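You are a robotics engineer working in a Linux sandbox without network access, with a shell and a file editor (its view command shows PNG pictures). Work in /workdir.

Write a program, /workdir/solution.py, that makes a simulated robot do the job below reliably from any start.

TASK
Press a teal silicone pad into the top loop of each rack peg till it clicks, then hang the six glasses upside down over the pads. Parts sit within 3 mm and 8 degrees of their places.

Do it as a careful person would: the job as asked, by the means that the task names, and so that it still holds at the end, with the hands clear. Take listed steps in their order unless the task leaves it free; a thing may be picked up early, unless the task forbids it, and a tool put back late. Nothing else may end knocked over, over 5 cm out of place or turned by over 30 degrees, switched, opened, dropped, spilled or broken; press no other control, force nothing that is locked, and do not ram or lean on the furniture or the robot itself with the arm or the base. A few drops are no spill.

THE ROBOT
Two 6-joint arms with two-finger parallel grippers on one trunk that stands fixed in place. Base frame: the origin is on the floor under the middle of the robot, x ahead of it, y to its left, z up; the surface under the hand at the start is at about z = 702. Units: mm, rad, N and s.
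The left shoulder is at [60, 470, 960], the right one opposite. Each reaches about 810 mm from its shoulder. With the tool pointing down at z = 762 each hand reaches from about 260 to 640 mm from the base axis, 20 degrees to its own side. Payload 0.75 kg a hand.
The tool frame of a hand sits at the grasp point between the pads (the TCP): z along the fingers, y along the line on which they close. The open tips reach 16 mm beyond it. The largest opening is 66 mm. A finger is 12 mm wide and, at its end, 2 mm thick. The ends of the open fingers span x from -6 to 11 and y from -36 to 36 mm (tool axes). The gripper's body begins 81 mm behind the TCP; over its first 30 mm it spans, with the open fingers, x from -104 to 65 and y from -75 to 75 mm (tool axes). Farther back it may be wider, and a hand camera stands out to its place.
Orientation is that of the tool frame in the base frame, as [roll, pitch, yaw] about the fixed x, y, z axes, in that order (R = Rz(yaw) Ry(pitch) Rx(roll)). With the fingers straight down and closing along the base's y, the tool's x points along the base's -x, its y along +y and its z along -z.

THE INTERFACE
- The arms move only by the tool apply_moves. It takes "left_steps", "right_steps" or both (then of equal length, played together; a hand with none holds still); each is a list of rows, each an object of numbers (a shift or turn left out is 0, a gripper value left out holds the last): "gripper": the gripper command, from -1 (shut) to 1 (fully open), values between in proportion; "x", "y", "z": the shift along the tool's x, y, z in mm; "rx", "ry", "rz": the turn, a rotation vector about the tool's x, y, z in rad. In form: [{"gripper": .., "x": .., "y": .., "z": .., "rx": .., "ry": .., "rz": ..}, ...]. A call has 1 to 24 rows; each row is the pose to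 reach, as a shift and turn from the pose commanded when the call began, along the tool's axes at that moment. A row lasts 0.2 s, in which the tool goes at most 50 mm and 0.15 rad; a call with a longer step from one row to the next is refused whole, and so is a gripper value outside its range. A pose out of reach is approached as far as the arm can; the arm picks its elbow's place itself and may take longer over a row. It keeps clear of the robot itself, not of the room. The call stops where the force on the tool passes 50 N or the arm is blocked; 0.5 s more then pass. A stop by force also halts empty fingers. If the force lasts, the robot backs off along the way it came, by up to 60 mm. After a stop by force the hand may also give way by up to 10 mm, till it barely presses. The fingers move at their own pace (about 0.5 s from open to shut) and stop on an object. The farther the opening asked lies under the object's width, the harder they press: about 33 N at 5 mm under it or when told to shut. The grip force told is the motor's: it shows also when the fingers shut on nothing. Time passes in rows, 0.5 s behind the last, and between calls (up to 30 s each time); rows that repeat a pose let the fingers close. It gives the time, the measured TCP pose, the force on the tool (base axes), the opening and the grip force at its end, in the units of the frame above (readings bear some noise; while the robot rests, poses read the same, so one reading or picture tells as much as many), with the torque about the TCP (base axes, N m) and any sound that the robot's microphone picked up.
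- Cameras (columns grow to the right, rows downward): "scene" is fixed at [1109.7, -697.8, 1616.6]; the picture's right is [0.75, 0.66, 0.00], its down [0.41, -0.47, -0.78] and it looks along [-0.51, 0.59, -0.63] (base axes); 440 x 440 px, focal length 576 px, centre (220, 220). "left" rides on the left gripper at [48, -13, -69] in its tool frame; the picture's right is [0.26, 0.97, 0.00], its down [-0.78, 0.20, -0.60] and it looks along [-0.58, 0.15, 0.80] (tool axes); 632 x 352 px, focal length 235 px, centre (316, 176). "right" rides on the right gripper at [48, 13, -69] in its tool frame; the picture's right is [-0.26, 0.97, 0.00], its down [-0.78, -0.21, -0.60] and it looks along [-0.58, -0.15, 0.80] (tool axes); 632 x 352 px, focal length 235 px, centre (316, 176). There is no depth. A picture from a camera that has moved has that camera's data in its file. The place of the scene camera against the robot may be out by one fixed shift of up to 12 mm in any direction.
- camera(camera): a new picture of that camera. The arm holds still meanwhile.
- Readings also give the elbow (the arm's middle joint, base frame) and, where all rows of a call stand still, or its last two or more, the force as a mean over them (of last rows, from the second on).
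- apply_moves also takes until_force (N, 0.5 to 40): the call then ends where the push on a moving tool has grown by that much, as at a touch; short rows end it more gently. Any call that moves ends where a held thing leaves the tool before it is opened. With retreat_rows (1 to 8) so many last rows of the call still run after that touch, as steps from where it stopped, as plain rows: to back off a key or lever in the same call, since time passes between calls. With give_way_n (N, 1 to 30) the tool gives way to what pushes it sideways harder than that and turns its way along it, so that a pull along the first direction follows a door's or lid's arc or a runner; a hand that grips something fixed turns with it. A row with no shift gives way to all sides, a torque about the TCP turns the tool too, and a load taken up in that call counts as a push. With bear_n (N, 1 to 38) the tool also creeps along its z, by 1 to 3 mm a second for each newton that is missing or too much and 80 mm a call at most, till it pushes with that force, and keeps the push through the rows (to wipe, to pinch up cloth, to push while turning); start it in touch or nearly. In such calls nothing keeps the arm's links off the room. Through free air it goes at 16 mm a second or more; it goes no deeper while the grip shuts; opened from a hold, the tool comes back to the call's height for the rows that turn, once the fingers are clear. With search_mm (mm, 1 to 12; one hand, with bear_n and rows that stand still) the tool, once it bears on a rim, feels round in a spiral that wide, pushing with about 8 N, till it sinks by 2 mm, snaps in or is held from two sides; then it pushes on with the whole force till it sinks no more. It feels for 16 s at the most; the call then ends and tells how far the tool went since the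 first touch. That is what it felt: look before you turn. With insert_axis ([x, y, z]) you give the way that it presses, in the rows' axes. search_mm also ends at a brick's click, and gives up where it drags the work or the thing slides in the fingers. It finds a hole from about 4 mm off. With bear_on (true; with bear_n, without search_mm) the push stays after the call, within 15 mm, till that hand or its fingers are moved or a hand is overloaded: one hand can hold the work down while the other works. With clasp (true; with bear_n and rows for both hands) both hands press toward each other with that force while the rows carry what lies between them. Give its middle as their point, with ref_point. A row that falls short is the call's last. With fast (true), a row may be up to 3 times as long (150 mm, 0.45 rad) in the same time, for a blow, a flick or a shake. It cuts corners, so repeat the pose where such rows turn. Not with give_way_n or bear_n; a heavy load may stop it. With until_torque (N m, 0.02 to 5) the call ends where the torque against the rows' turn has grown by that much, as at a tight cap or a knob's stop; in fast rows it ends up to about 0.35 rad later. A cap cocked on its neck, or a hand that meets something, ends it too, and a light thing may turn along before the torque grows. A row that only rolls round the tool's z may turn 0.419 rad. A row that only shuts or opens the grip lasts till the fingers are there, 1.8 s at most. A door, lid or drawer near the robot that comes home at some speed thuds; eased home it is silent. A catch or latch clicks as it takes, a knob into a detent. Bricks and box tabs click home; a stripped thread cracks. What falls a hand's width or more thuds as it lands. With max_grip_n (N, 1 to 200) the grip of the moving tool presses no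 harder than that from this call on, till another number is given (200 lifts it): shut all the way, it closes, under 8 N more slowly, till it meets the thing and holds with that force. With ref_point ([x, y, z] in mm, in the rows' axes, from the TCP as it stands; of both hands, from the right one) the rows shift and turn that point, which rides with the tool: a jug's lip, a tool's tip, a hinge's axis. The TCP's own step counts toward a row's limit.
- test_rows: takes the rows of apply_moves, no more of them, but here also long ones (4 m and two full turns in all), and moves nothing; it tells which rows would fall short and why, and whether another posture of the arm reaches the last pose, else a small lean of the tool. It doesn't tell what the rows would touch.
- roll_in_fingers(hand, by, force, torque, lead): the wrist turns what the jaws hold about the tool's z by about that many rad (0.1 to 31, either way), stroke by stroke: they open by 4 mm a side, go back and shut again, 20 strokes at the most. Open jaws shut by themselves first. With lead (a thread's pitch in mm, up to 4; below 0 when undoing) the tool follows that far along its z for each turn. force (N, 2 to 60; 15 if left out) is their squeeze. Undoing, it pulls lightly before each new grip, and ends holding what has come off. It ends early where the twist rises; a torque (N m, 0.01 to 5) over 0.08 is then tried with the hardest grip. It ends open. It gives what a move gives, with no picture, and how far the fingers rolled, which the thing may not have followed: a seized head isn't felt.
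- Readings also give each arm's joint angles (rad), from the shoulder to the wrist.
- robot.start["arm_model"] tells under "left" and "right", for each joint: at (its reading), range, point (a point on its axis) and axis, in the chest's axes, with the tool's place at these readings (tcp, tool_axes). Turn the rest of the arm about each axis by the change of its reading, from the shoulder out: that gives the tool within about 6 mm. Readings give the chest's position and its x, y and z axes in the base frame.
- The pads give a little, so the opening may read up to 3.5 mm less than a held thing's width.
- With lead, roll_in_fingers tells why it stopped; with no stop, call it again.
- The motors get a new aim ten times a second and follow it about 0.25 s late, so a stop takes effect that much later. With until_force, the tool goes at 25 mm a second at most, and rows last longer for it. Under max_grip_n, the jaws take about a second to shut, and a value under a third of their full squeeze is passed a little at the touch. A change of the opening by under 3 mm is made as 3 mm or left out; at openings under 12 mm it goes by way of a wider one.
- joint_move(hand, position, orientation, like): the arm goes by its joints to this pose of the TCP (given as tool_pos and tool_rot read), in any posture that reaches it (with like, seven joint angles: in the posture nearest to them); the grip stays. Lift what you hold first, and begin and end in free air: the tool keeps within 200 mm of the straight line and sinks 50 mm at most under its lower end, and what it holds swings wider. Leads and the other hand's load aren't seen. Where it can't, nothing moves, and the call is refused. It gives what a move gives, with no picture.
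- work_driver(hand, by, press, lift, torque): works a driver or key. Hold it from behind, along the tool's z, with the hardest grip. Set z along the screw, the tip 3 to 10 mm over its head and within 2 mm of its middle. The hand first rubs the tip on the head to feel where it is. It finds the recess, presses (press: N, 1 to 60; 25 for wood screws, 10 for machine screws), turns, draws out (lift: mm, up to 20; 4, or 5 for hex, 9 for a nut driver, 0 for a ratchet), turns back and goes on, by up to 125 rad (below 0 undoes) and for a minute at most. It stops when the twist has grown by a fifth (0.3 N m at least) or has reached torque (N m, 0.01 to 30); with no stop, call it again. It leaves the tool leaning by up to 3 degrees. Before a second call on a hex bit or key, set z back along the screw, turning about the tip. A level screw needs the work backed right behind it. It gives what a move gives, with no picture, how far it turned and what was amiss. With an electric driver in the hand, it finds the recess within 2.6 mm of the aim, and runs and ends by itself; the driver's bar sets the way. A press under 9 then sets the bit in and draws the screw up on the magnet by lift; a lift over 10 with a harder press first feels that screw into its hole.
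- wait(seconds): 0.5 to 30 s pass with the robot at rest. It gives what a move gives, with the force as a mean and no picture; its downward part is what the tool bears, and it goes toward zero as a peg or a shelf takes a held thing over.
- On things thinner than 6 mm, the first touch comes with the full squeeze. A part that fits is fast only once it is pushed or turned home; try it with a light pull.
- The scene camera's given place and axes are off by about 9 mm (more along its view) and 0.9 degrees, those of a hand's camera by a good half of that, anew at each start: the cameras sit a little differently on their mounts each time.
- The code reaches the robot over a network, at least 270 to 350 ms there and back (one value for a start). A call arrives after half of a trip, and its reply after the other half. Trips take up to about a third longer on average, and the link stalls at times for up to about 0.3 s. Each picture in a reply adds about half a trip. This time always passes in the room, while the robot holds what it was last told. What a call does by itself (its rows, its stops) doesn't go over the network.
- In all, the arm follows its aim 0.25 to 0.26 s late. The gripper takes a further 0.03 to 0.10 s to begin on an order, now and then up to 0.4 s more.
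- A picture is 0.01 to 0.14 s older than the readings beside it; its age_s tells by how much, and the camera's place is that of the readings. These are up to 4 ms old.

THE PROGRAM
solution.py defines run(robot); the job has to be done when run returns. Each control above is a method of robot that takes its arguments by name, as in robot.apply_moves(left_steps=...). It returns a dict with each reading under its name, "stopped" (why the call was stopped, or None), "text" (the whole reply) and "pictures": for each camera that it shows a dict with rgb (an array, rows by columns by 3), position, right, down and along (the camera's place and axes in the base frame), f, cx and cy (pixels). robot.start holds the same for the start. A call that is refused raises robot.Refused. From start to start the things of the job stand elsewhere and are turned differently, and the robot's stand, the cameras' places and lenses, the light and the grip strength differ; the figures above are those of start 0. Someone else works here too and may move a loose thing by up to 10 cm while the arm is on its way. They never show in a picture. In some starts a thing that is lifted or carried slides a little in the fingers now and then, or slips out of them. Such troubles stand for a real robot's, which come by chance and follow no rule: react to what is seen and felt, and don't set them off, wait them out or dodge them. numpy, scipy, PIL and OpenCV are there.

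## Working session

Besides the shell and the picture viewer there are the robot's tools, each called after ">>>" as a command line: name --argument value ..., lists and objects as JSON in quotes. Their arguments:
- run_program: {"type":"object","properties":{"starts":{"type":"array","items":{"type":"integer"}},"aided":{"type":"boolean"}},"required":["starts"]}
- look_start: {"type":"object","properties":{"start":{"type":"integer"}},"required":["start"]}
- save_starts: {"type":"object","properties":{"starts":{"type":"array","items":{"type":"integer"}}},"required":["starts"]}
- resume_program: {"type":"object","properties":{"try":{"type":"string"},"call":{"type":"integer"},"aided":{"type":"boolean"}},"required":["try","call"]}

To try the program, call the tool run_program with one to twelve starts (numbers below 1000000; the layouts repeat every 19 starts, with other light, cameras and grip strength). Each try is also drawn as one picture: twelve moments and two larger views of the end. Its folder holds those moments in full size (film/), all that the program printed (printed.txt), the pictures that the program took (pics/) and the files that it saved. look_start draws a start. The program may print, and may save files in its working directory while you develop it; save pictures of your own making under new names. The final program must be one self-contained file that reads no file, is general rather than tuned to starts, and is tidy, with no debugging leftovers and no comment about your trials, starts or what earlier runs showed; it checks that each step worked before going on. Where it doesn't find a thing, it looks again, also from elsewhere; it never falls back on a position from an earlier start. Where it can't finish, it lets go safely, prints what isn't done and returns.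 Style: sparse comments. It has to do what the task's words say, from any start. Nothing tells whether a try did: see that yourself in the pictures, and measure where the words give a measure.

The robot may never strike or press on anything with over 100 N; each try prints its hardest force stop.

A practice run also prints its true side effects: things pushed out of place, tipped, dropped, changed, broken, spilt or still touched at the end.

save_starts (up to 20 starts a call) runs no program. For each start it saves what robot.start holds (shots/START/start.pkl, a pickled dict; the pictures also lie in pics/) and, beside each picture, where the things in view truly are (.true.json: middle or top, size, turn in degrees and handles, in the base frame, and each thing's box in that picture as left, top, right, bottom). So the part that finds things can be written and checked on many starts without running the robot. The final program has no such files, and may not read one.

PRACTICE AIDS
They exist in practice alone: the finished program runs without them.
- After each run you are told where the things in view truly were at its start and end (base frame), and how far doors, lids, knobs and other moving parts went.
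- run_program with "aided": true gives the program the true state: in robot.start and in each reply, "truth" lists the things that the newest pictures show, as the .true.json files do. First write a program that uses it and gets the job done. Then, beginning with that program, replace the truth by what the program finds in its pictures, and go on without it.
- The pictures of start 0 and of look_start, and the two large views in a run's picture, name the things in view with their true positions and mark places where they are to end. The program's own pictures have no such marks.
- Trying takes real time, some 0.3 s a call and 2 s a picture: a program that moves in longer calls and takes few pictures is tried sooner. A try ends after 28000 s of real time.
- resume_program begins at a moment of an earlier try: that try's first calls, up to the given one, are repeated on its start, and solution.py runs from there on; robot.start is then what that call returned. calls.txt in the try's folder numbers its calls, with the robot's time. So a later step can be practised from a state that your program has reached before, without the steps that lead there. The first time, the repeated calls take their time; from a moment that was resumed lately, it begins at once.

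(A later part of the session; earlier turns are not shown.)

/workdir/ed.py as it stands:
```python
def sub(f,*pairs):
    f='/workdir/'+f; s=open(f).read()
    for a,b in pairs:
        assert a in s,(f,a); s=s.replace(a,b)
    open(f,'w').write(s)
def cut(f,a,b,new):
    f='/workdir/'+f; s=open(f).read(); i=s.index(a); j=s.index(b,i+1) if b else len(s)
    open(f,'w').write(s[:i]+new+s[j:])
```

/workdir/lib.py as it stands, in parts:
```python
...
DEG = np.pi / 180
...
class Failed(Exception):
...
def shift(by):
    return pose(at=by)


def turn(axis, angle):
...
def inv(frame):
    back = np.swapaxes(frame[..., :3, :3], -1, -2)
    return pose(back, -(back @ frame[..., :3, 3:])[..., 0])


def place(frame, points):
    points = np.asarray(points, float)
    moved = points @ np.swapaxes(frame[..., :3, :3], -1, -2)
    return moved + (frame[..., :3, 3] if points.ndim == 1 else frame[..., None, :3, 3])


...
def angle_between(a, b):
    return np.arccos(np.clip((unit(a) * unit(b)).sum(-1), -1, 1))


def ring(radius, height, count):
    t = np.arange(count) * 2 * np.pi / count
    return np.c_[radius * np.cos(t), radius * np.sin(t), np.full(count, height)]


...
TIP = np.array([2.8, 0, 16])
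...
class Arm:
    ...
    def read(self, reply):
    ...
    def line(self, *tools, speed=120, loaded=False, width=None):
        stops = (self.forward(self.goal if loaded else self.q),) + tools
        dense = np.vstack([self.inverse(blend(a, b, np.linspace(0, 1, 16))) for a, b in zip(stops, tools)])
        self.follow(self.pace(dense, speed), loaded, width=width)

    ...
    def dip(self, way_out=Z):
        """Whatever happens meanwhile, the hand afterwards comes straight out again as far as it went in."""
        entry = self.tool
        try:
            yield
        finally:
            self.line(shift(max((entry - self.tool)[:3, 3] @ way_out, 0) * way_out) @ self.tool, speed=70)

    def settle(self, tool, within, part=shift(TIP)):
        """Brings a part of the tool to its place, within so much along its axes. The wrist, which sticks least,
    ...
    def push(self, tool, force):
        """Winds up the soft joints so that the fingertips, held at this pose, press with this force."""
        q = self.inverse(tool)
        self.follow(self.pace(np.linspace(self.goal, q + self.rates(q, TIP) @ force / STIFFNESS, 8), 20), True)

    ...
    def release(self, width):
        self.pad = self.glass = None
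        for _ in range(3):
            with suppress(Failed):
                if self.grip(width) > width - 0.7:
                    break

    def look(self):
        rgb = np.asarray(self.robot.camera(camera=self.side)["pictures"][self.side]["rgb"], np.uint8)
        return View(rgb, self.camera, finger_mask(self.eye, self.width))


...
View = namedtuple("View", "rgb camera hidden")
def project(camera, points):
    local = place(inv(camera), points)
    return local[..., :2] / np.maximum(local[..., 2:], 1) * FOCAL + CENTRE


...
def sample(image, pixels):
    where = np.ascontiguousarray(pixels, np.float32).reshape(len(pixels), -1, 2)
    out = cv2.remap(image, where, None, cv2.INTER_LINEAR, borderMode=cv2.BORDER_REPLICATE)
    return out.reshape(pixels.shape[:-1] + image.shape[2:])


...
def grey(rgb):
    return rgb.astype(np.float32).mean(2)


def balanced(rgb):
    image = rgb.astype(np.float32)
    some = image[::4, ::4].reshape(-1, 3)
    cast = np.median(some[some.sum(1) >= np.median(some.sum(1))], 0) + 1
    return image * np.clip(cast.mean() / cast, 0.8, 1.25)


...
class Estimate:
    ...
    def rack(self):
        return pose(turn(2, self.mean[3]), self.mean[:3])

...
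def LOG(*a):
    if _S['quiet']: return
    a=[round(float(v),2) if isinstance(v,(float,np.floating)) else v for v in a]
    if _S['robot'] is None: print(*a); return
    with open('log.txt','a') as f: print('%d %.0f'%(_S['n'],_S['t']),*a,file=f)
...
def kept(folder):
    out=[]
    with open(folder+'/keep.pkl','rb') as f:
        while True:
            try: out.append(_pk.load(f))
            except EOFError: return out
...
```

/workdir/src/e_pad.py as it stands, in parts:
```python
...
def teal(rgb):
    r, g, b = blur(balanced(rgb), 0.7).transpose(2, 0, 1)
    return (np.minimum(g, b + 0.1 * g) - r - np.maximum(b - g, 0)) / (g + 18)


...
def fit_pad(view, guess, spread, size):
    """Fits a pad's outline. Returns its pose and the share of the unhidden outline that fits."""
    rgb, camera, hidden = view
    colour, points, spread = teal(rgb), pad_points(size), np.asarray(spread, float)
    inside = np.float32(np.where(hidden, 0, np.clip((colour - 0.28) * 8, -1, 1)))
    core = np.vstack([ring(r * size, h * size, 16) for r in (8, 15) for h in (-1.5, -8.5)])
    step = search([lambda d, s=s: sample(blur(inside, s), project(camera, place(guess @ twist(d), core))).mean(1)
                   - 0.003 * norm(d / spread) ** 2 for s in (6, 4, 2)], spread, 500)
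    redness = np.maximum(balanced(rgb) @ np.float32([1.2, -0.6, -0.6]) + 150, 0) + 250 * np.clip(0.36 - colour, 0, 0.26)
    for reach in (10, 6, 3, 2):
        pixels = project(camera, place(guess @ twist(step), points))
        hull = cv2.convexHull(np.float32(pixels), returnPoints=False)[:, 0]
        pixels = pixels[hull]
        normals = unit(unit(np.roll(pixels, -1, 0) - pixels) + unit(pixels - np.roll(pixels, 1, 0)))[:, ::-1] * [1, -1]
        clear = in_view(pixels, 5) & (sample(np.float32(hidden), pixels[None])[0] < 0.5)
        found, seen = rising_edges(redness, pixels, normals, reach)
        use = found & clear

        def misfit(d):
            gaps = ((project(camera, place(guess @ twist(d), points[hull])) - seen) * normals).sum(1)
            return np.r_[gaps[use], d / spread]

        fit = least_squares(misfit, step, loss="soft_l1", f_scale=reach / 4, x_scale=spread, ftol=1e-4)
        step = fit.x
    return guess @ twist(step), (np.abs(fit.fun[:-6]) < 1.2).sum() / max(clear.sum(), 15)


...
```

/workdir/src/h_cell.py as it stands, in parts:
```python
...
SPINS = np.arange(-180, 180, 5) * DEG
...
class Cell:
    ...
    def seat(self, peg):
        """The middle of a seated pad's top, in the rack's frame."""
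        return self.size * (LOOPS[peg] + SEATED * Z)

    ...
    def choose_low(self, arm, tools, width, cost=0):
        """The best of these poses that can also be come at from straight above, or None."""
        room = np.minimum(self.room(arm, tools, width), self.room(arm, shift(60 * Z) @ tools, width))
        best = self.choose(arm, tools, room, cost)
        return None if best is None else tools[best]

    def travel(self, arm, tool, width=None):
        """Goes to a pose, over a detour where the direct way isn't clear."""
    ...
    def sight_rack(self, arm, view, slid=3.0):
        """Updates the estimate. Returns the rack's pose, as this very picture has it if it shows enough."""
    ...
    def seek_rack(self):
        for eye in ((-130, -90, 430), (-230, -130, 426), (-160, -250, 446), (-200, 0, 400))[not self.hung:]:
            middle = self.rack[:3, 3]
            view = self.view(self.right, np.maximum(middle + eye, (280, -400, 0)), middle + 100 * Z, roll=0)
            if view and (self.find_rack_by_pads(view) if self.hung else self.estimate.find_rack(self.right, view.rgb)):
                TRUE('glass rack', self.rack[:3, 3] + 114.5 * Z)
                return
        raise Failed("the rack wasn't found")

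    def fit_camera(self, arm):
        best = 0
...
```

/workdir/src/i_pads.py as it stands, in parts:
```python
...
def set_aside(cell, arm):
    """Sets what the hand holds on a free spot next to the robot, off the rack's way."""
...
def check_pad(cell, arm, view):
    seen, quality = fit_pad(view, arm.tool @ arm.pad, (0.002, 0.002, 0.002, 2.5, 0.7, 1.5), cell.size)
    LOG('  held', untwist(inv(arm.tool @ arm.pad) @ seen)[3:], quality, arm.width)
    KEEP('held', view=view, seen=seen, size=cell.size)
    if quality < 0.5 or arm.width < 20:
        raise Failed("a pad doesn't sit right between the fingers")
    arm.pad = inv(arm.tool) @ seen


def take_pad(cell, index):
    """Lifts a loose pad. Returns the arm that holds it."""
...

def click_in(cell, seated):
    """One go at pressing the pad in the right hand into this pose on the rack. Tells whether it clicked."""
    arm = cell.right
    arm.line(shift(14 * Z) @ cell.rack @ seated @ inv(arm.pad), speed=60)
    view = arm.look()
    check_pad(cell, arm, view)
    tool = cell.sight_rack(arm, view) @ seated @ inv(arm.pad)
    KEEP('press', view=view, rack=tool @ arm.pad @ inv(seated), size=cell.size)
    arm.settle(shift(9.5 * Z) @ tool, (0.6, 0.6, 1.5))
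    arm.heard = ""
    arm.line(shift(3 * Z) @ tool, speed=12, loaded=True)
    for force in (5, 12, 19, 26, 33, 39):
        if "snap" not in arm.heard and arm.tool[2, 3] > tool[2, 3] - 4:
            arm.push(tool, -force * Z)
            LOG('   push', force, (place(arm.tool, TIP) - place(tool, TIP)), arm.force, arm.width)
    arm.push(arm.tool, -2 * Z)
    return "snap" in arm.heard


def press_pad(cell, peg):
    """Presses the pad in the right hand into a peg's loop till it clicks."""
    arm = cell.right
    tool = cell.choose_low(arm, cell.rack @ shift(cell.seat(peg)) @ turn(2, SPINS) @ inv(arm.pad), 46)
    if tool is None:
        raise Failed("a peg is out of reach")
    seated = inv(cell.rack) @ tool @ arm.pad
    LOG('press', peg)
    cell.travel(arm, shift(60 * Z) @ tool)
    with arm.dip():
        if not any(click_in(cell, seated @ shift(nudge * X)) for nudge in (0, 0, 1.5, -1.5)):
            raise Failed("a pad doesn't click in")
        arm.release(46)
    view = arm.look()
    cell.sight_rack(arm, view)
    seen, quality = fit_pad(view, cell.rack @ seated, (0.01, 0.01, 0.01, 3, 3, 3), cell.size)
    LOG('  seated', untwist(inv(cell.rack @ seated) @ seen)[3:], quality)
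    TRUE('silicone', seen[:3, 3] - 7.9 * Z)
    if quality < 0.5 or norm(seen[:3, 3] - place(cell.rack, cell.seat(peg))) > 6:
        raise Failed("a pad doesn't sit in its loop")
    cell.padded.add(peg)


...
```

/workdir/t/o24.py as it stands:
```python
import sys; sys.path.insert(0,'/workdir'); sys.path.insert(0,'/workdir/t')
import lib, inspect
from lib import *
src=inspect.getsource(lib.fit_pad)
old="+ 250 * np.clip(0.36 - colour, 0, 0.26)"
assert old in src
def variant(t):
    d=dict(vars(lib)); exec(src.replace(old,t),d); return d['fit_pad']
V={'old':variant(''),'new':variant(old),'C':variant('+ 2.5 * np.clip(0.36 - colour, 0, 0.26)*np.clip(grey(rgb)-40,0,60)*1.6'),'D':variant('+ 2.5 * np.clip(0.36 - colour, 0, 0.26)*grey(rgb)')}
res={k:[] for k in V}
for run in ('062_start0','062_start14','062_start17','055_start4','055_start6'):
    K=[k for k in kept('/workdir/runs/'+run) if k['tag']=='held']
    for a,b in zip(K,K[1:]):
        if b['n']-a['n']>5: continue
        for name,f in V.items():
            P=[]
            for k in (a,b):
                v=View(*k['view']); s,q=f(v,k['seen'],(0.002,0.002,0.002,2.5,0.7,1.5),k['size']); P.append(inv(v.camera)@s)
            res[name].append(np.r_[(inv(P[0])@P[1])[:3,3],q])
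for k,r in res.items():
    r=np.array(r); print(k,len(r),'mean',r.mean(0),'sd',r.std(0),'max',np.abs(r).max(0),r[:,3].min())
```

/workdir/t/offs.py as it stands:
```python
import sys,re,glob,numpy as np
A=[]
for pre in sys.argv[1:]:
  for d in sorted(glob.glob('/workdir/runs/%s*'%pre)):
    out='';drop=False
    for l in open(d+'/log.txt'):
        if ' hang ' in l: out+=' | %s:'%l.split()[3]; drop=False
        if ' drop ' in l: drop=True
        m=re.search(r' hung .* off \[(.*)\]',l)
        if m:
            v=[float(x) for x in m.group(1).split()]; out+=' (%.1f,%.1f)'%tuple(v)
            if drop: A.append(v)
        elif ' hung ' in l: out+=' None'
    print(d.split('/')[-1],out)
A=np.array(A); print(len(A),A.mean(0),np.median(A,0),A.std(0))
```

```bash
cd /workdir && sed -i 's/^for k,r in res.items():/        print(run,a["n"],b["n"],*[res[k][-1] for k in V])\nfor k,r in res.items():/' t/o24.py && python t/o24.py
```

```text
062_start0 204 207 [-0.18  0.02  0.42  0.79] [-0.39  0.02  0.89  0.7 ] [-0.17  0.04  0.47  0.7 ] [-0.29  0.    0.64  0.79]
062_start0 223 226 [-0.86 -0.03  1.59  0.97] [-0.96 -0.09  2.02  1.  ] [-0.68  0.02  1.37  1.  ] [-0.81 -0.05  1.62  1.  ]
062_start0 242 245 [-0.72  0.11  1.21  0.97] [-0.72  0.09  1.32  0.97] [-0.63  0.18  1.05  0.94] [-0.66  0.11  1.22  1.  ]
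062_start0 261 264 [-0.36 -0.11  0.43  0.76] [-0.52 -0.23  0.64  0.74] [-0.49 -0.38  0.58  0.8 ] [-0.34 -0.18  0.4   0.81]
062_start0 322 325 [-0.3  -0.21  0.24  0.82] [-0.53 -0.52  0.46  0.79] [-0.09 -0.38 -0.13  0.76] [-0.26 -0.29  0.2   0.82]
062_start0 345 348 [0.32 0.34 1.66 0.97] [0.17 0.68 1.75 0.94] [0.52 0.29 0.83 0.97] [0.35 0.5  1.33 0.88]
062_start14 250 253 [-0.1  -0.02  0.15  1.  ] [-0.14  0.02  0.36  1.  ] [ 0.02 -0.04 -0.04  1.  ] [-0.08  0.    0.19  1.  ]
062_start14 274 277 [-0.22 -0.02  0.49  1.  ] [-0.34 -0.    0.89  1.  ] [-0.09 -0.04  0.28  1.  ] [-0.17 -0.03  0.42  1.  ]
062_start14 298 301 [-0.06  0.15 -0.05  1.  ] [-0.23  0.32  0.28  1.  ] [-0.03  0.07  0.04  0.97] [-0.15  0.16  0.19  0.97]
062_start14 319 322 [-0.69  0.1   1.31  0.97] [-1.01  0.07  2.51  1.  ] [-0.53  0.21  1.02  0.84] [-0.65  0.1   1.36  0.84]
062_start14 373 376 [-3.65  1.12  8.86  0.45] [-3.9   1.04 10.05  0.64] [-3.57  1.15  8.61  0.48] [-3.55  1.19  8.87  0.45]
062_start14 558 561 [-8.79  1.4  11.66  0.47] [-9.11  1.59 12.18  0.47] [-8.41  1.47 11.05  0.47] [-8.57  1.58 11.35  0.48]
062_start17 223 226 [-0.05  0.03  0.04  1.  ] [-0.02  0.03  0.13  0.97] [ 0.14 -0.02 -0.26  1.  ] [ 0.   -0.01  0.04  1.  ]
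062_start17 245 248 [-0.22  0.15  0.3   1.  ] [-0.31  0.23  0.43  0.91] [-0.19  0.09  0.25  0.97] [-0.29  0.16  0.47  0.94]
062_start17 268 271 [-0.15  0.08  0.3   1.  ] [-0.25  0.17  0.27  0.97] [-0.16  0.05  0.21  0.97] [-0.19  0.08  0.21  0.97]
062_start17 329 332 [-5.12  0.91  6.93  0.48] [-4.99  0.94  6.86  0.48] [-4.96  0.88  6.69  0.48] [-4.97  0.89  6.78  0.52]
062_start17 391 394 [-4.16  0.79  5.74  0.58] [-4.15  0.67  5.83  0.52] [-3.95  0.75  5.49  0.58] [-4.09  0.66  5.61  0.55]
062_start17 491 494 [-3.96  0.69  5.43  0.56] [-3.74  0.69  5.1   0.56] [-3.91  0.87  5.42  0.59] [-3.8   0.65  5.23  0.56]
062_start17 554 557 [-0.1   0.26  0.08  0.97] [-0.18  0.34 -0.    0.91] [-0.11  0.21  0.07  0.94] [-0.13  0.28  0.04  0.94]
062_start17 624 627 [-5.46  1.11  7.5   0.5 ] [-5.53  1.04  7.71  0.5 ] [-5.1   1.19  6.99  0.47] [-5.44  1.03  7.42  0.5 ]
055_start4 179 182 [-0.48  0.12  0.91  0.88] [-0.63  0.16  1.33  0.88] [-0.44  0.1   0.96  0.88] [-0.53  0.1   1.07  0.88]
055_start4 207 210 [-0.25  0.03  0.57  0.94] [-0.19  0.06  0.64  0.94] [0.07 0.02 0.03 1.  ] [-0.02  0.01  0.18  1.  ]
055_start4 229 232 [-0.04  0.04  0.08  1.  ] [-0.13  0.18 -0.08  0.94] [ 0.08 -0.02 -0.22  1.  ] [-0.01  0.07 -0.18  0.97]
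055_start4 252 255 [-0.48  0.13  0.61  1.  ] [-0.3   0.01  0.15  0.94] [-0.19  0.13  0.2   0.94] [-0.26  0.09  0.27  0.94]
055_start4 308 311 [-0.07 -0.16 -0.05  1.  ] [-0.28 -0.39  0.31  0.97] [ 0.01 -0.11 -0.32  1.  ] [-0.08 -0.15  0.    1.  ]
055_start4 406 409 [-0.32  0.02  0.3   0.97] [-0.6  -0.02  0.52  0.91] [-0.21  0.02  0.15  0.97] [-0.39  0.09  0.46  0.91]
055_start4 428 431 [-0.23  0.24  1.64  0.88] [-0.21  0.5   1.27  0.89] [-0.02  0.17  0.91  0.76] [-0.1   0.3   1.06  0.77]
055_start6 224 227 [-0.09 -0.02  0.14  1.  ] [-0.18  0.01  0.45  1.  ] [-0.03 -0.01  0.09  1.  ] [-0.1  -0.01  0.23  1.  ]
055_start6 249 252 [-0.09 -0.    0.19  1.  ] [-0.25  0.08  0.66  0.91] [ 0.01 -0.03  0.03  1.  ] [-0.09 -0.01  0.23  1.  ]
055_start6 270 273 [-0.04  0.04  0.13  1.  ] [-0.08  0.03  0.36  0.97] [ 0.01 -0.04  0.02  1.  ] [-0.01 -0.02  0.1   1.  ]
055_start6 296 299 [-0.47 -0.14  0.7   0.94] [-0.33 -0.06  0.49  0.97] [-0.42 -0.15  0.59  0.84] [-0.43 -0.16  0.63  0.94]
055_start6 318 321 [-0.12  0.07  0.91  1.  ] [-0.43  0.29  2.84  1.  ] [-0.12  0.05  0.77  1.  ] [-0.28  0.17  1.82  1.  ]
055_start6 342 345 [-0.14  0.13  0.94  0.97] [-0.17  0.44  1.25  1.  ] [-0.04 -0.01  0.45  0.97] [-0.08  0.16  0.66  0.97]
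old 33 mean [-1.14  0.22  1.86  0.87] sd [2.06 0.4  2.93 0.18] max [ 8.79  1.4  11.66  1.  ] 0.45454545454545453
new 33 mean [-1.23  0.25  2.12  0.86] sd [2.06 0.44 3.02 0.17] max [ 9.11  1.59 12.18  1.  ] 0.47058823529411764
C 33 mean [-1.02  0.2   1.63  0.86] sd [2.01 0.43 2.87 0.18] max [ 8.41  1.47 11.05  1.  ] 0.47058823529411764
D 33 mean [-1.11  0.23  1.82  0.86] sd [2.02 0.42 2.88 0.18] max [ 8.57  1.58 11.35  1.  ] 0.45454545454545453
```

```bash
cd /workdir && ls runs | tail -12 && cat > t/o25.py <<'EOF'
exec(open('/workdir/t/o24.py').read().split('res=')[0])
import glob
V['E']=variant('+ 4 * np.clip(0.36 - colour, 0, 0.26)*np.clip(grey(rgb)-30,0,60)')
for run in sorted(glob.glob('/workdir/runs/06[01]*')):
    for k in kept(run):
        if k['tag'] not in('pad','between') or k['seen'][2,2]>0.5: continue
        out=[]
        for name,f in V.items():
            v=View(*k['view']); s,q=f(v,k['seen'],(0.002,0.002,0.002,1.5,1.5,1),k['size']); out.append(np.r_[(s-k['seen'])[:3,3],q])
        print(run[-10:],k['n'],k['tag'],round(k['seen'][2,2]),*out)
EOF
python t/o25.py
```

```text
055_start6
056_start13
057_start13
058_start10
058_start5
058_start7
059_start5
060_start5
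061_start5
062_start0
062_start14
062_start17
060_start5 186 pad -1 [ 0.08  0.07 -0.29  1.  ] [-0.19 -0.22  0.22  1.  ] [-0.17 -0.13  0.29  1.  ] [-0.26 -0.26  0.45  1.  ] [-0.35 -0.34  0.71  1.  ]
060_start5 189 pad -1 [ 0.    0.03 -0.24  1.  ] [ 0.19  0.03 -0.39  1.  ] [ 0.14  0.06 -0.5   1.  ] [ 0.05 -0.04  0.02  1.  ] [ 0.16  0.06 -0.48  1.  ]
060_start5 191 between -1 [ 0.    0.01 -0.02  1.  ] [ 0.15 -0.08  0.06  1.  ] [ 0.1  -0.01 -0.08  1.  ] [ 0.04 -0.14  0.29  1.  ] [ 0.13 -0.04 -0.02  1.  ]
061_start5 186 pad -1 [ 0.08  0.07 -0.29  1.  ] [-0.25 -0.26  0.37  1.  ] [-0.21 -0.13  0.38  1.  ] [-0.31 -0.29  0.59  1.  ] [-0.4  -0.36  0.85  1.  ]
061_start5 189 pad -1 [ 0.    0.03 -0.25  1.  ] [ 0.17  0.03 -0.42  1.  ] [ 0.12  0.06 -0.52  1.  ] [ 0.03 -0.03 -0.01  1.  ] [ 0.14  0.07 -0.52  1.  ]
061_start5 191 between -1 [ 0.   -0.    0.01  1.  ] [ 0.15 -0.08  0.08  1.  ] [ 0.1  -0.01 -0.06  1.  ] [ 0.04 -0.15  0.32  1.  ] [ 0.12 -0.04 -0.    1.  ]
061_start5 203 pad -1 [-0.11  0.   -0.32  1.  ] [ 0.53 -0.13  0.77  1.  ] [0.27 0.08 0.28 0.98] [ 0.44 -0.02  0.62  1.  ] [0.34 0.05 0.37 1.  ]
061_start5 205 pad -1 [-0.01  0.03 -0.23  1.  ] [ 0.16 -0.24 -0.21  1.  ] [ 0.07 -0.06 -0.66  1.  ] [ 0.08 -0.14  0.07  1.  ] [ 0.11 -0.13 -0.46  1.  ]
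061_start5 208 between -1 [-0.    0.01 -0.03  1.  ] [ 0.14 -0.21 -0.05  1.  ] [ 0.    0.04 -0.53  1.  ] [ 0.07 -0.11  0.09  1.  ] [ 0.02  0.01 -0.46  1.  ]
061_start5 220 pad -1 [ 0.    0.08 -0.26  1.  ] [ 0.16 -0.4   0.32  1.  ] [ 0.06  0.05 -0.35  1.  ] [ 0.   -0.37  0.45  1.  ] [ 0.05 -0.07 -0.19  1.  ]
061_start5 222 pad -1 [ 0.02 -0.01 -0.13  1.  ] [-0.02 -0.03  0.2   1.  ] [0.01 0.01 0.02 1.  ] [-0.01 -0.01  0.12  1.  ] [0.   0.   0.08 1.  ]
061_start5 225 between -1 [ 0.02 -0.   -0.06  1.  ] [-0.03 -0.02  0.14  1.  ] [-0.05 -0.    0.1   1.  ] [-0.03 -0.02  0.11  1.  ] [-0.05 -0.01  0.12  1.  ]
061_start5 237 pad 0 [-0.09  0.1  -0.44  0.98] [-0.46  0.28 -1.07  0.98] [ 0.   -0.04 -0.35  0.95] [ 0.09 -0.04  0.27  0.98] [-0.12  0.04 -0.57  0.95]
061_start5 266 pad 0 [ 0.09  0.05 -0.59  0.91] [ 0.06 -0.36  0.14  0.95] [-0.16 -0.03  0.17  0.93] [-0.08 -0.17  0.16  0.91] [-0.13 -0.    0.07  0.91]
061_start5 269 pad 0 [-0.14  0.87 -4.5   0.83] [ 0.34 -0.41 -1.46  0.62] [ 0.19  0.16 -2.43  0.52] [ 0.19 -0.33 -0.58  0.55] [ 0.26  0.03 -2.19  0.57]
061_start5 271 pad 0 [-0.01  0.15 -1.23  0.93] [-0.   -1.01  0.24  0.72] [ 0.15 -0.25 -0.52  0.68] [ 0.11 -0.6   0.33  0.62] [ 0.14 -0.41 -0.37  0.62]
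061_start5 274 between 0 [-0.    0.25 -0.82  0.67] [ 0.14  0.32 -1.22  0.67] [ 0.    0.25 -0.95  0.67] [ 0.1   0.19 -0.49  0.67] [ 0.1   0.37 -1.36  0.64]
061_start5 277 pad 0 [ 0.02 -0.08 -0.64  1.  ] [-0.06  0.07  0.23  1.  ] [-0.08  0.21  0.49  1.  ] [-0.07  0.14  0.37  1.  ] [-0.08  0.2   0.5   1.  ]
061_start5 280 pad 0 [ 0.04 -0.06 -0.5   1.  ] [-0.1   0.13  0.36  1.  ] [0.16 0.07 0.17 1.  ] [-0.01  0.11  0.3   1.  ] [0.16 0.04 0.15 1.  ]
061_start5 283 between 0 [-0.   -0.   -0.01  0.87] [-0.06 -0.07  0.04  0.87] [-0.01  0.07  0.49  0.87] [-0.02 -0.01  0.23  0.87] [0.01 0.07 0.45 0.87]
061_start5 295 pad 0 [-0.03  0.09 -0.18  0.85] [-0.03  0.22 -0.35  0.72] [ 0.14 -0.17  0.25  0.83] [-0.02 -0.18  0.32  0.83] [ 0.11 -0.11  0.13  0.83]
061_start5 297 pad 0 [ 0.01 -0.03 -0.26  1.  ] [-0.01  0.07 -0.    1.  ] [ 0.06 -0.11  0.08  1.  ] [0.01 0.   0.05 1.  ] [ 0.03 -0.12  0.07  1.  ]
061_start5 300 between 0 [-0.01 -0.   -0.01  0.85] [-0.07  0.02  0.11  0.85] [-0.02  0.02  0.18  0.85] [-0.04  0.01  0.19  0.85] [0.   0.05 0.34 0.85]
```

```bash
cd /workdir && cat ed.py && python - <<'EOF'
from ed import *
sub('src/e_pad.py','''    redness = np.maximum(balanced(rgb) @ np.float32([1.2, -0.6, -0.6]) + 150, 0) + 250 * np.clip(0.36 - colour, 0, 0.26)
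''','''    redness = np.maximum(balanced(rgb) @ np.float32([1.2, -0.6, -0.6]) + 150, 0)
    redness += 4 * np.clip(0.36 - colour, 0, 0.26) * np.clip(grey(rgb) - 40, 0, 60)
''')
s=open('src/i_pads.py').read()
i=s.index('def click_in')
s=s[:i]+'''def push_home(arm, tool):
    """Presses down toward a pose, harder and harder till there is a click. Tells whether there was one."""
    arm.settle(shift(9.5 * Z) @ tool, (0.6, 0.6, 1.5))
    arm.heard = ""
    with suppress(Failed):
        arm.line(shift(3 * Z) @ tool, speed=12, loaded=True)
        for force in (5, 12, 19, 26, 33, 39):
            if "snap" not in arm.heard and arm.tool[2, 3] > tool[2, 3] - 4:
                arm.push(tool, -force * Z)
                LOG('   push', force, (place(arm.tool, TIP) - place(tool, TIP)), arm.force, arm.width)
        arm.push(arm.tool, -2 * Z)
    return "snap" in arm.heard


def click_in(cell, over):
    """One go at pressing a pad in, with the right hand at this pose on the rack."""
    arm, held = cell.right, cell.right.pad
    arm.line(shift(14 * Z) @ cell.rack @ over, speed=60)
    view = arm.look()
    if held is not None:
        check_pad(cell, arm, view)
        over = over @ held @ inv(arm.pad)
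    return push_home(arm, cell.sight_rack(arm, view) @ over)


def press_pad(cell, peg):
    """Presses a pad into a peg's loop: the one in the right hand, or else, by the fingertips, one that lies there."""
    arm = cell.right
    held = shift(TIP) @ turn(1, np.pi) if arm.pad is None else arm.pad
    tool = cell.choose_low(arm, cell.rack @ shift(cell.seat(peg)) @ turn(2, SPINS) @ inv(held), 46)
    if tool is None:
        raise Failed("a peg is out of reach")
    seated = inv(cell.rack) @ tool @ held
    LOG('press', peg)
    cell.travel(arm, shift(60 * Z) @ tool, width=14)
    with arm.dip():
        for nudge in (0, 0, 1.5, -1.5):
            arm.line(shift(14 * Z) @ cell.rack @ seated @ inv(held), speed=60)
            view = arm.look()
            held = held if arm.pad is None else check_pad(cell, arm, view)
            if push_home(arm, cell.sight_rack(arm, view) @ seated @ shift(nudge * X) @ inv(held)):
                break
        else:
            raise Failed("a pad doesn't click in")
        arm.release(46)
    if not cell.shows_pad(arm.look(), peg):
        raise Failed("a pad doesn't stay in its loop")
    cell.padded.add(peg)


def fit_next_pad(cell, failures):
    peg = min(set(range(6)) - cell.padded)
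    if failures and cell.shows_pad(cell.seek_rack(), peg):  # a pad that slipped may have fallen into its loop
        press_pad(cell, peg)
    elif cell.pads:
        arm = take_pad(cell, failures % len(cell.pads))
        if arm is cell.right and angle_between(arm.pad[:3, 2], -Z) < 20 * DEG:
            press_pad(cell, peg)
        else:
            set_aside(cell, arm)
    else:
        raise Failed("a pad wasn't found")
    return len(cell.padded) == 6
'''
i=s.index('def click_in'); j=s.index('def press_pad'); s=s[:i]+s[j:]
s=s.replace('''    arm.pad = inv(arm.tool) @ seen

''','''    arm.pad = inv(arm.tool) @ seen
    return arm.pad

''')
open('src/i_pads.py','w').write(s)
sub('src/h_cell.py','''                return
        raise Failed("the rack wasn't found")
''','''                return view
        raise Failed("the rack wasn't found")

    def shows_pad(self, view, peg):
        disc = project(inv(self.rack) @ view.camera, self.seat(peg) + ring(12, -3, 24))
        LOG('  shows', sample(np.float32(teal(view.rgb) > 0.25), disc[None]).mean())
        return sample(np.float32(teal(view.rgb) > 0.25), disc[None]).mean() > 0.6
''')
EOF
python build.py; cat t/e25.py
```

```text
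def sub(f,*pairs):
    f='/workdir/'+f; s=open(f).read()
    for a,b in pairs:
        assert a in s,(f,a); s=s.replace(a,b)
    open(f,'w').write(s)
def cut(f,a,b,new):
    f='/workdir/'+f; s=open(f).read(); i=s.index(a); j=s.index(b,i+1) if b else len(s)
    open(f,'w').write(s[:i]+new+s[j:])
def _run(robot):
    cell=LOAD(robot,'058_start5',181); robot.camera(camera='scene'); W=_S['W']
    cell.pads=[np.r_[place(W,t['centre'])[:2],cell.table+16] for t in sorted(things('silicone'),key=lambda t:-t['tilt'])]
    cell.glasses=[np.r_[place(W,t['centre'])[:2],cell.table] for t in things('embossed')]
    for k in range(12):
        try:
            arm=take_pad(cell,0); set_aside(cell,arm); robot.camera(camera='scene'); LOG([(*t['centre'][:2],t['tilt']) for t in things('silicone')])
            if max(t['tilt'] for t in things('silicone'))<5 and k>6: break
        except Failed as e: LOG('x',e); empty_hands(cell)Traceback (most recent call last):
  File "<stdin>", line 2, in <module>
  File "/workdir/ed.py", line 3, in sub
    for a,b in pairs:
        ^^^
ValueError: too many values to unpack (expected 2)
```

```bash
cd /workdir && python - <<'EOF'
from ed import *
sub('src/e_pad.py',('''    redness = np.maximum(balanced(rgb) @ np.float32([1.2, -0.6, -0.6]) + 150, 0) + 250 * np.clip(0.36 - colour, 0, 0.26)
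''','''    redness = np.maximum(balanced(rgb) @ np.float32([1.2, -0.6, -0.6]) + 150, 0)
    redness += 4 * np.clip(0.36 - colour, 0, 0.26) * np.clip(grey(rgb) - 40, 0, 60)
'''))
cut('src/i_pads.py','def click_in',None,'''def push_home(arm, tool):
    """Presses down toward a pose, harder and harder till there is a click. Tells whether there was one."""
    arm.settle(shift(9.5 * Z) @ tool, (0.6, 0.6, 1.5))
    arm.heard = ""
    with suppress(Failed):
        arm.line(shift(3 * Z) @ tool, speed=12, loaded=True)
        for force in (5, 12, 19, 26, 33, 39):
            if "snap" not in arm.heard and arm.tool[2, 3] > tool[2, 3] - 4:
                arm.push(tool, -force * Z)
                LOG('   push', force, (place(arm.tool, TIP) - place(tool, TIP)), arm.force, arm.width)
        arm.push(arm.tool, -2 * Z)
    return "snap" in arm.heard


def press_pad(cell, peg):
    """Presses a pad into a peg's loop: the one in the right hand or else, by the fingertips, one that lies there."""
    arm = cell.right
    held = shift(TIP) @ turn(1, np.pi) if arm.pad is None else arm.pad
    tool = cell.choose_low(arm, cell.rack @ shift(cell.seat(peg)) @ turn(2, SPINS) @ inv(held), 46)
    if tool is None:
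        raise Failed("a peg is out of reach")
    seated = inv(cell.rack) @ tool @ held
    LOG('press', peg)
    cell.travel(arm, shift(60 * Z) @ tool, width=14)
    with arm.dip():
        for nudge in (0, 0, 1.5, -1.5):
            arm.line(shift(14 * Z) @ cell.rack @ seated @ inv(held), speed=60)
            view = arm.look()
            held = held if arm.pad is None else check_pad(cell, arm, view)
            if push_home(arm, cell.sight_rack(arm, view) @ seated @ shift(nudge * X) @ inv(held)):
                break
        else:
            raise Failed("a pad doesn't click in")
        arm.release(46)
    view = arm.look()
    cell.sight_rack(arm, view)
    if not cell.shows_pad(view, peg) and not cell.shows_pad(cell.seek_rack(), peg):
        raise Failed("a pad doesn't stay in its loop")
    cell.padded.add(peg)


def fit_next_pad(cell, failures):
    peg = min(set(range(6)) - cell.padded)
    if failures and cell.shows_pad(cell.seek_rack(), peg):  # a pad that slipped may have fallen into its loop
        press_pad(cell, peg)
    elif cell.pads:
        arm = take_pad(cell, failures % len(cell.pads))
        if arm is cell.right and angle_between(arm.pad[:3, 2], -Z) < 20 * DEG:
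            press_pad(cell, peg)
        else:
            set_aside(cell, arm)
    else:
        raise Failed("a pad wasn't found")
    return len(cell.padded) == 6
''')
sub('src/i_pads.py',('''    arm.pad = inv(arm.tool) @ seen

''','''    arm.pad = inv(arm.tool) @ seen
    return arm.pad

'''))
sub('src/h_cell.py',('''                return
        raise Failed("the rack wasn't found")
''','''                return view
        raise Failed("the rack wasn't found")

    def shows_pad(self, view, peg):
        disc = project(inv(self.rack) @ view.camera, self.seat(peg) + ring(12, -3, 24))
        LOG('  shows', sample(np.float32(teal(view.rgb) > 0.25), disc[None]).mean())
        return sample(np.float32(teal(view.rgb) > 0.25), disc[None]).mean() > 0.6
'''))
EOF
python build.py
```

```text
(no output)
```

>>> run_program --starts '[0,14,17,8]' --aided true

```text
start 0: the program ran to its end; ended at 2352 s after 1114 calls; force stops 0; side effects: glass broken; picture: runs/063_start0/film.png
truly, at the start (base frame, mm): embossed glass middle [382.0, 405.0, 754.0], turned -75.0 degrees; embossed glass middle [507.0, 433.0, 754.0], turned -70.0 degrees; embossed glass middle [414.0, 233.0, 754.0], turned -18.0 degrees; embossed glass middle [552.0, 224.0, 754.0], turned 31.0 degrees; embossed glass middle [694.0, 382.0, 754.0], turned 76.0 degrees; embossed glass middle [756.0, 221.0, 754.0], turned -162.0 degrees; silicone pad middle [433.0, -37.0, 709.0], turned 77.0 degrees; silicone pad middle [472.0, -287.0, 709.0], turned -97.0 degrees; silicone pad middle [320.0, -17.0, 709.0], turned -104.0 degrees; silicone pad middle [406.0, -137.0, 709.0], turned 27.0 degrees; silicone pad middle [473.0, -222.0, 709.0], turned 86.0 degrees; silicone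 pad middle [531.0, -302.0, 709.0], turned -85.0 degrees; glass rack middle [574.0, 17.0, 816.0], turned -85.0 degrees; drip tray middle [574.0, 17.0, 709.0], turned -85.0 degrees; folded paper middle [580.0, -283.0, 707.0], its own corners [[577.0, -220.0, 714.0], [576.0, -346.0, 702.0], [583.0, -346.0, 702.0], [583.0, -220.0, 714.0]], 100% lying open
truly, at the end (base frame, mm): embossed glass middle [643.0, 6.0, 836.0], turned -157.0 degrees; embossed glass middle [505.0, 644.0, 740.0], turned -16.0 degrees; embossed glass middle [515.0, -6.0, 836.0], turned -65.0 degrees; embossed glass middle [649.0, -86.0, 836.0], turned 138.0 degrees; embossed glass middle [633.0, 98.0, 836.0], turned 176.0 degrees; silicone pad middle [522.0, -98.0, 871.0], turned -150.0 degrees; silicone pad middle [505.0, 90.0, 871.0], turned 53.0 degrees; crisp box middle [517.0, -528.0, 724.0], turned -106.0 degrees
truly, parts that move: tea box flap turns from 0 (shut) to 160 (open) degrees: 147.8 at the start, 147.8 to 147.8 on the way, 147.8 at the end; left table drawer slides from 0 (shut) to 440 (open) mm: 33.8 at the start, 33.8 to 33.8 on the way, 33.8 at the end; bottle flip cap turns from 0 (shut) to 150 (open) degrees: 138.2 at the start, 138.2 to 138.2 on the way, 138.2 at the end
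Gave up a step: a glass wasn't found
Not done: 2 glasses aren't hung

start 14: the program ran to its end; ended at 1816 s after 834 calls; force stops 2, the hardest at 65 N; side effects: none; picture: runs/063_start14/film.png
truly, at the start (base frame, mm): embossed glass middle [410.0, 402.0, 749.0], turned -104.0 degrees; embossed glass middle [528.0, 443.0, 749.0], turned -64.0 degrees; embossed glass middle [444.0, 263.0, 749.0], turned -15.0 degrees; embossed glass middle [564.0, 204.0, 749.0], turned 24.0 degrees; embossed glass middle [653.0, 365.0, 749.0], turned 98.0 degrees; embossed glass middle [725.0, 223.0, 749.0], turned 86.0 degrees; silicone pad middle [457.0, -197.0, 705.0], turned -126.0 degrees; silicone pad middle [433.0, 13.0, 705.0], turned 116.0 degrees; silicone pad middle [363.0, -257.0, 705.0], turned 82.0 degrees; silicone pad middle [433.0, 126.0, 705.0], turned 74.0 degrees; silicone pad middle [438.0, -79.0, 705.0], turned -30.0 degrees; silicone pad middle [489.0, -284.0, 705.0], turned -123.0 degrees; glass rack middle [579.0, 20.0, 811.0], turned -84.0 degrees; drip tray middle [579.0, 20.0, 705.0], turned -84.0 degrees; folded paper middle [587.0, -280.0, 702.0], its own corners [[584.0, -217.0, 710.0], [584.0, -343.0, 697.0], [592.0, -343.0, 697.0], [590.0, -217.0, 710.0]], 100% lying open
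truly, at the end (base frame, mm): embossed glass middle [637.0, 16.0, 831.0], turned -68.0 degrees; embossed glass middle [628.0, 110.0, 831.0], turned -148.0 degrees; embossed glass middle [512.0, 1.0, 831.0], turned -5.0 degrees; embossed glass middle [649.0, -75.0, 831.0], turned 180.0 degrees; embossed glass middle [500.0, 96.0, 831.0], turned -16.0 degrees; embossed glass middle [523.0, -89.0, 831.0], turned -25.0 degrees; crisp box middle [527.0, -526.0, 718.0], turned -105.0 degrees
truly, parts that move: tea box flap turns from 0 (shut) to 160 (open) degrees: 128.7 at the start, 128.7 to 128.7 on the way, 128.7 at the end

start 17: the program ran to its end; ended at 1734 s after 787 calls; force stops 0; side effects: none; picture: runs/063_start17/film.png
truly, at the start (base frame, mm): embossed glass middle [369.0, 39.0, 763.0], turned 106.0 degrees; embossed glass middle [344.0, 448.0, 763.0], turned 0.0 degrees; embossed glass middle [403.0, 315.0, 763.0], turned 163.0 degrees; embossed glass middle [509.0, 199.0, 763.0], turned 33.0 degrees; embossed glass middle [706.0, 352.0, 763.0], turned 50.0 degrees; embossed glass middle [718.0, 195.0, 763.0], turned 98.0 degrees; silicone pad middle [380.0, -131.0, 720.0], turned 99.0 degrees; silicone pad middle [488.0, -194.0, 720.0], turned 101.0 degrees; silicone pad middle [353.0, -373.0, 720.0], turned 4.0 degrees; silicone pad middle [601.0, -157.0, 720.0], turned -21.0 degrees; silicone pad middle [534.0, -326.0, 720.0], turned -28.0 degrees; silicone pad middle [495.0, -270.0, 720.0], turned -51.0 degrees; glass rack middle [554.0, 20.0, 824.0], turned -75.0 degrees; drip tray middle [554.0, 20.0, 720.0], turned -75.0 degrees
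truly, at the end (base frame, mm): embossed glass middle [585.0, 119.0, 843.0], turned -6.0 degrees; embossed glass middle [610.0, 29.0, 843.0], turned 154.0 degrees; embossed glass middle [493.0, -6.0, 843.0], turned -58.0 degrees; embossed glass middle [637.0, -56.0, 843.0], turned -71.0 degrees; embossed glass middle [464.0, 81.0, 843.0], turned -24.0 degrees; embossed glass middle [518.0, -93.0, 843.0], turned -13.0 degrees
truly, parts that move: tea box flap turns from 0 (shut) to 160 (open) degrees: 130.6 at the start, 130.6 to 130.6 on the way, 130.6 at the end; bottle flip cap turns from 0 (shut) to 150 (open) degrees: 140.8 at the start, 140.8 to 140.8 on the way, 140.8 at the end

start 8: the program ran to its end; ended at 1564 s after 682 calls; force stops 0; side effects: none; picture: runs/063_start8/film.png
truly, at the start (base frame, mm): embossed glass middle [556.0, 451.0, 760.0], turned -65.0 degrees; embossed glass middle [458.0, 262.0, 760.0], turned 118.0 degrees; embossed glass middle [428.0, 99.0, 760.0], turned 76.0 degrees; embossed glass middle [547.0, 104.0, 760.0], turned 19.0 degrees; embossed glass middle [719.0, 215.0, 760.0], turned -128.0 degrees; embossed glass middle [579.0, 282.0, 760.0], turned 80.0 degrees; silicone pad middle [470.0, -442.0, 716.0], turned 95.0 degrees; silicone pad middle [509.0, -303.0, 716.0], turned -15.0 degrees; silicone pad middle [220.0, -248.0, 716.0], turned -40.0 degrees; silicone pad middle [390.0, -19.0, 716.0], turned -170.0 degrees; silicone pad middle [388.0, -291.0, 716.0], turned 103.0 degrees; silicone pad middle [457.0, -390.0, 716.0], turned -6.0 degrees; glass rack middle [551.0, -115.0, 823.0], turned -89.0 degrees; drip tray middle [551.0, -115.0, 716.0], turned -89.0 degrees; folded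 paper middle [534.0, -414.0, 714.0], its own corners [[536.0, -351.0, 721.0], [525.0, -477.0, 709.0], [533.0, -478.0, 709.0], [541.0, -352.0, 721.0]], 100% lying open; folded paper middle [628.0, -343.0, 714.0], its own corners [[552.0, -373.0, 709.0], [658.0, -360.0, 709.0], [641.0, -311.0, 709.0], [550.0, -368.0, 709.0]], 100% lying open
truly, at the end (base frame, mm): embossed glass middle [203.0, -171.0, 746.0], turned -169.0 degrees; embossed glass middle [612.0, -123.0, 843.0], turned 19.0 degrees; embossed glass middle [428.0, 99.0, 760.0], turned 76.0 degrees; embossed glass middle [257.0, -41.0, 760.0], turned -147.0 degrees; embossed glass middle [719.0, 215.0, 760.0], turned -128.0 degrees; embossed glass middle [579.0, 282.0, 760.0], turned 80.0 degrees; silicone pad middle [487.0, -216.0, 878.0], turned -161.0 degrees; silicone pad middle [486.0, -123.0, 878.0], turned 17.0 degrees; silicone pad middle [485.0, -28.0, 878.0], turned -48.0 degrees; silicone pad middle [615.0, -215.0, 878.0], turned 100.0 degrees; silicone pad middle [613.0, -27.0, 878.0], turned 60.0 degrees; folded paper middle [534.0, -414.0, 714.0], its own corners [[536.0, -351.0, 721.0], [525.0, -477.0, 709.0], [533.0, -478.0, 709.0], [541.0, -352.0, 721.0]], 100% lying open
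truly, parts that move: tea box flap turns from 0 (shut) to 160 (open) degrees: 122 at the start, 122 to 122 on the way, 122 at the end
Gave up a step: a glass doesn't come to rest on its pad
Not done: 5 glasses aren't hung
```

```bash
cd /workdir; ./F 063 | cut -c1-220; python t/offs.py 063
```

```text
== 063_start0
173 386 slide: off 389.57 [575.93 19.29] 5.28
189 426 slide: off 9.09 [382.52 -226.89] -28.1
196 439 FAILED a pad has moved
506 1052 ! stopped in row 8 (left hand): the held thing left the tool; the commanded pose is now the measured one thud
506 1052 FAILED the left arm was stopped in row 8 (left hand): the held thing left the tool; the commanded pose is now the measured one
584 1223 FAILED a glass doesn't come to rest on its pad
599 1258 ! stopped in row 7 (right hand): the held thing left the tool; the commanded pose is now the measured one thud
599 1258 FAILED the right arm was stopped in row 7 (right hand): the held thing left the tool; the commanded pose is now the measured one
602 1264 ! None crash
787 1653 FAILED a glass wasn't found
832 1740 FAILED a glass wasn't found
884 1850 FAILED a glass wasn't found
936 1962 FAILED a glass wasn't found
988 2074 FAILED a glass wasn't found
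1040 2186 FAILED a glass wasn't found
1092 2298 FAILED a glass wasn't found
1095 2305 slide: off 385.39 [385.76 -227.34] -28.92
1110 2344 slide: off 8.73 [579.1 11.97] 5.37
1114 2352 END [1.1 1.42 0.97 0.06]
== 063_start14
191 417 slide: off 383.85 [571.19 16.13] 5.4
207 456 slide: off 14.95 [378.05 -226.46] -26.9
270 580 FAILED a pad has moved
422 877 FAILED a pad doesn't click in
424 883 ! stopped in row 5 (right hand): the force on the tool passed its limit at 65 N 
425 884 FAILED the right arm was stopped in row 5 (right hand): the force on the tool passed its limit at 65 N 
427 888 ! stopped in row 6 (right hand): the force on the tool passed its limit at 55 N 
428 889 FAILED the right arm was stopped in row 6 (right hand): the force on the tool passed its limit at 55 N 
814 1768 slide: off 376.38 [372.21 -206.85] -28.76
830 1807 slide: off 5.88 [566.91 14.92] 6.51
834 1816 END [0.75 1.46 0.67 0.35 0.63 0.85]
== 063_start17
103 236 FAILED a pad has moved
237 528 slide: off 392.6 [547.5 22.85] 15.0
252 566 slide: off 13.54 [372.33 -223.72] -25.17
704 1536 FAILED a glass doesn't come to rest on its pad
768 1686 slide: off 390.26 [378.42 -222.7 ] -25.54
783 1726 slide: off 10.19 [542.79 23.47] 17.13
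787 1734 END [1.01 1.08 0.92 0.35 1.44 0.61]
== 063_start8
142 325 slide: off 284.84 [552.62 -114.86] 1.29
157 361 slide: off 3.25 [397.03 -168.77] -49.49
370 817 FAILED a glass doesn't come to rest on its pad
411 914 FAILED a glass doesn't come to rest on its pad
452 1013 FAILED a glass doesn't come to rest on its pad
493 1112 FAILED a glass doesn't come to rest on its pad
534 1214 FAILED a glass doesn't come to rest on its pad
535 1219 ! stopped in row 17 (right hand): the held thing left the tool; the commanded pose is now the measured one None
569 1300 FAILED a glass has left the right hand
656 1501 FAILED a glass doesn't come to rest on its pad
664 1522 slide: off 282.48 [401.39 -168.68] -49.67
678 1556 slide: off 1.74 [550.47 -113.19] 1.22
682 1564 END [1.28]
063_start0  | 1: (-1.8,0.5) (1.8,0.2) (1.1,0.2) | 4: (-1.0,-1.0) | 0: None | 0: | 0: None | 0: (-2.9,-1.2) (2.6,0.7) (0.0,1.0) | 2: (-0.1,0.0) | 3: None | 3: None | 3: None | 3: None | 3: None | 3: None
063_start14  | 1: (-0.6,0.8) | 4: (-0.1,-1.3) | 0: (0.6,-0.1) | 2: (-0.3,-0.1) | 3: (0.4,0.3) | 5: (-1.1,0.1) | 1: (-0.7,0.3) | 4: (0.2,-1.4) | 0: (0.7,-0.2) | 2: (-0.3,0.1) | 3: (0.5,0.3) | 5: (-0.8,-0.1)
063_start17  | 1: (1.1,2.0) (0.9,-1.5) (-0.8,1.1) | 4: (-1.8,-0.3) (-0.9,-0.5) | 0: (1.3,-0.6) | 2: (0.1,-0.7) | 3: (1.3,0.6) | 5: | 5: (-2.1,-0.3) (0.0,-0.4) | 1: (-0.6,0.8) | 4: (-1.0,-0.4) | 0: (0.6,-0.7) | 2: (-0.0,-0.3) | 3: (1.3,0.7) | 5: (-0.2,-0.6)
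063_start8  | 1: (0.6,1.1) | 4: | 4: | 4: | 4: | 4: | 4: | 4: None | 4:
25 [-0.0532  0.0224] [0.04 0.02] [1.2624     0.83373511]
```

```bash
cd /workdir && ./L 063_start8 | awk '$1>=330 && $1<=455' | cut -c1-200
```

```text
330 719 glass [557. 449.5 710.56] lean 4.01
333 726 rim [557. 449.5 710.56] [(([-1.25, 3.25, -1.77]), 0.47)]
333 726 true embossed [556.0, 451.0, 760.0] est-true [0.27 0.68 -1.77] tilt 0 yaw -65.0
335 729 rim [555.75 452.75 708.8 ] [(([0.25, -0.5 , 0. ]), 0.49)]
337 732 rim [555.75 452.75 708.8 ] [(([0.25, -0.5 , 0. ]), 0.36)]
340 739 pinch 3.8
340 739 handover 320.0 120.0 170 70.0 15.0 0.34 [0.19 0.79 1.94 1.47 1.83 2.06] [1.05 0.88 1.32 1.86 0.65 -0.69]
343 751 offered 3.8
346 757 foot 100 [-2.97 -1.28 0.01 -2.15 -0.11 -0.65] 0.63
348 760 foot 70 [0.22 -0.05 0.15 1.72 -1.73 0.17] 0.64
350 764 foot 35 [0.33 0.15 0.12 0.92 0.35 -1.25] 0.64
355 774 at [0.28 -0.89 -0.42 0.39 0.69 0.33]
358 781 hang 4 0.0 15.4 0.7
364 802 held [0.12 -0.95 -0.02 1.09 -0.01 -0.03] 0.57 63.8
367 811 down [0.51 -1.64 3.03] -3.0 [-1. -0.7 10.3]
368 811 held [0.02 -1.51 -0.02 1.88 0.12 0.04] 0.57 63.8
368 811 under 0.28
368 811 off None
370 817 FAILED a glass doesn't come to rest on its pad
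373 824 by pads [0. 0. 0.12 0.24 -0.43 0. ] [0.61]
373 824 true glass rack [400.0, -171.0, 823.0] est-true [1.19 1.32 -2.06] tilt 0 yaw -140.0
402 890 survey 12 pads [] glasses [[430.0, 100.0], [720.0, 216.0], [550.0, 106.0], [580.0, 283.0]]
402 890 hang 4 0.0 18.11 0.69
406 902 held [0.64 3.14 0.03 -2.37 0.24 2.55] 0.5 61.5
408 909 down [3.79 -0.51 3.68] -1.0 [1.4 1.8 1. ]
409 909 held [1.05 3.77 0.01 -3.08 0.58 2.59] 0.61 61.5
409 909 under 0.17
409 909 off None
411 914 FAILED a glass doesn't come to rest on its pad
414 922 by pads [0. 0. 0.15 -0.07 -0.71 0. ] [0.61]
414 922 true glass rack [400.0, -171.0, 823.0] est-true [0.52 1.82 -1.93] tilt 0 yaw -140.0
443 988 survey 12 pads [] glasses [[720.0, 216.0], [430.0, 100.0], [550.0, 106.0], [580.0, 283.0]]
443 988 hang 4 -6.25 11.99 0.72
447 1001 held [2.21 9.42 0. -6.13 0.68 5.12] 0.53 59.7
449 1007 down [1.99 1.34 3.41] -1.0 [0.2 0.6 0.5]
450 1007 held [2.14 9.98 0.01 -6.91 0.71 5.09] 0.6 59.7
450 1007 under 0.22
450 1007 off None
452 1013 FAILED a glass doesn't come to rest on its pad
455 1021 by pads [0. 0. 0.25 0.17 -0.19 0. ] [0.62]
455 1021 true glass rack [400.0, -171.0, 823.0] est-true [-0.44 2.97 -1.78] tilt 0 yaw -140.0
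```

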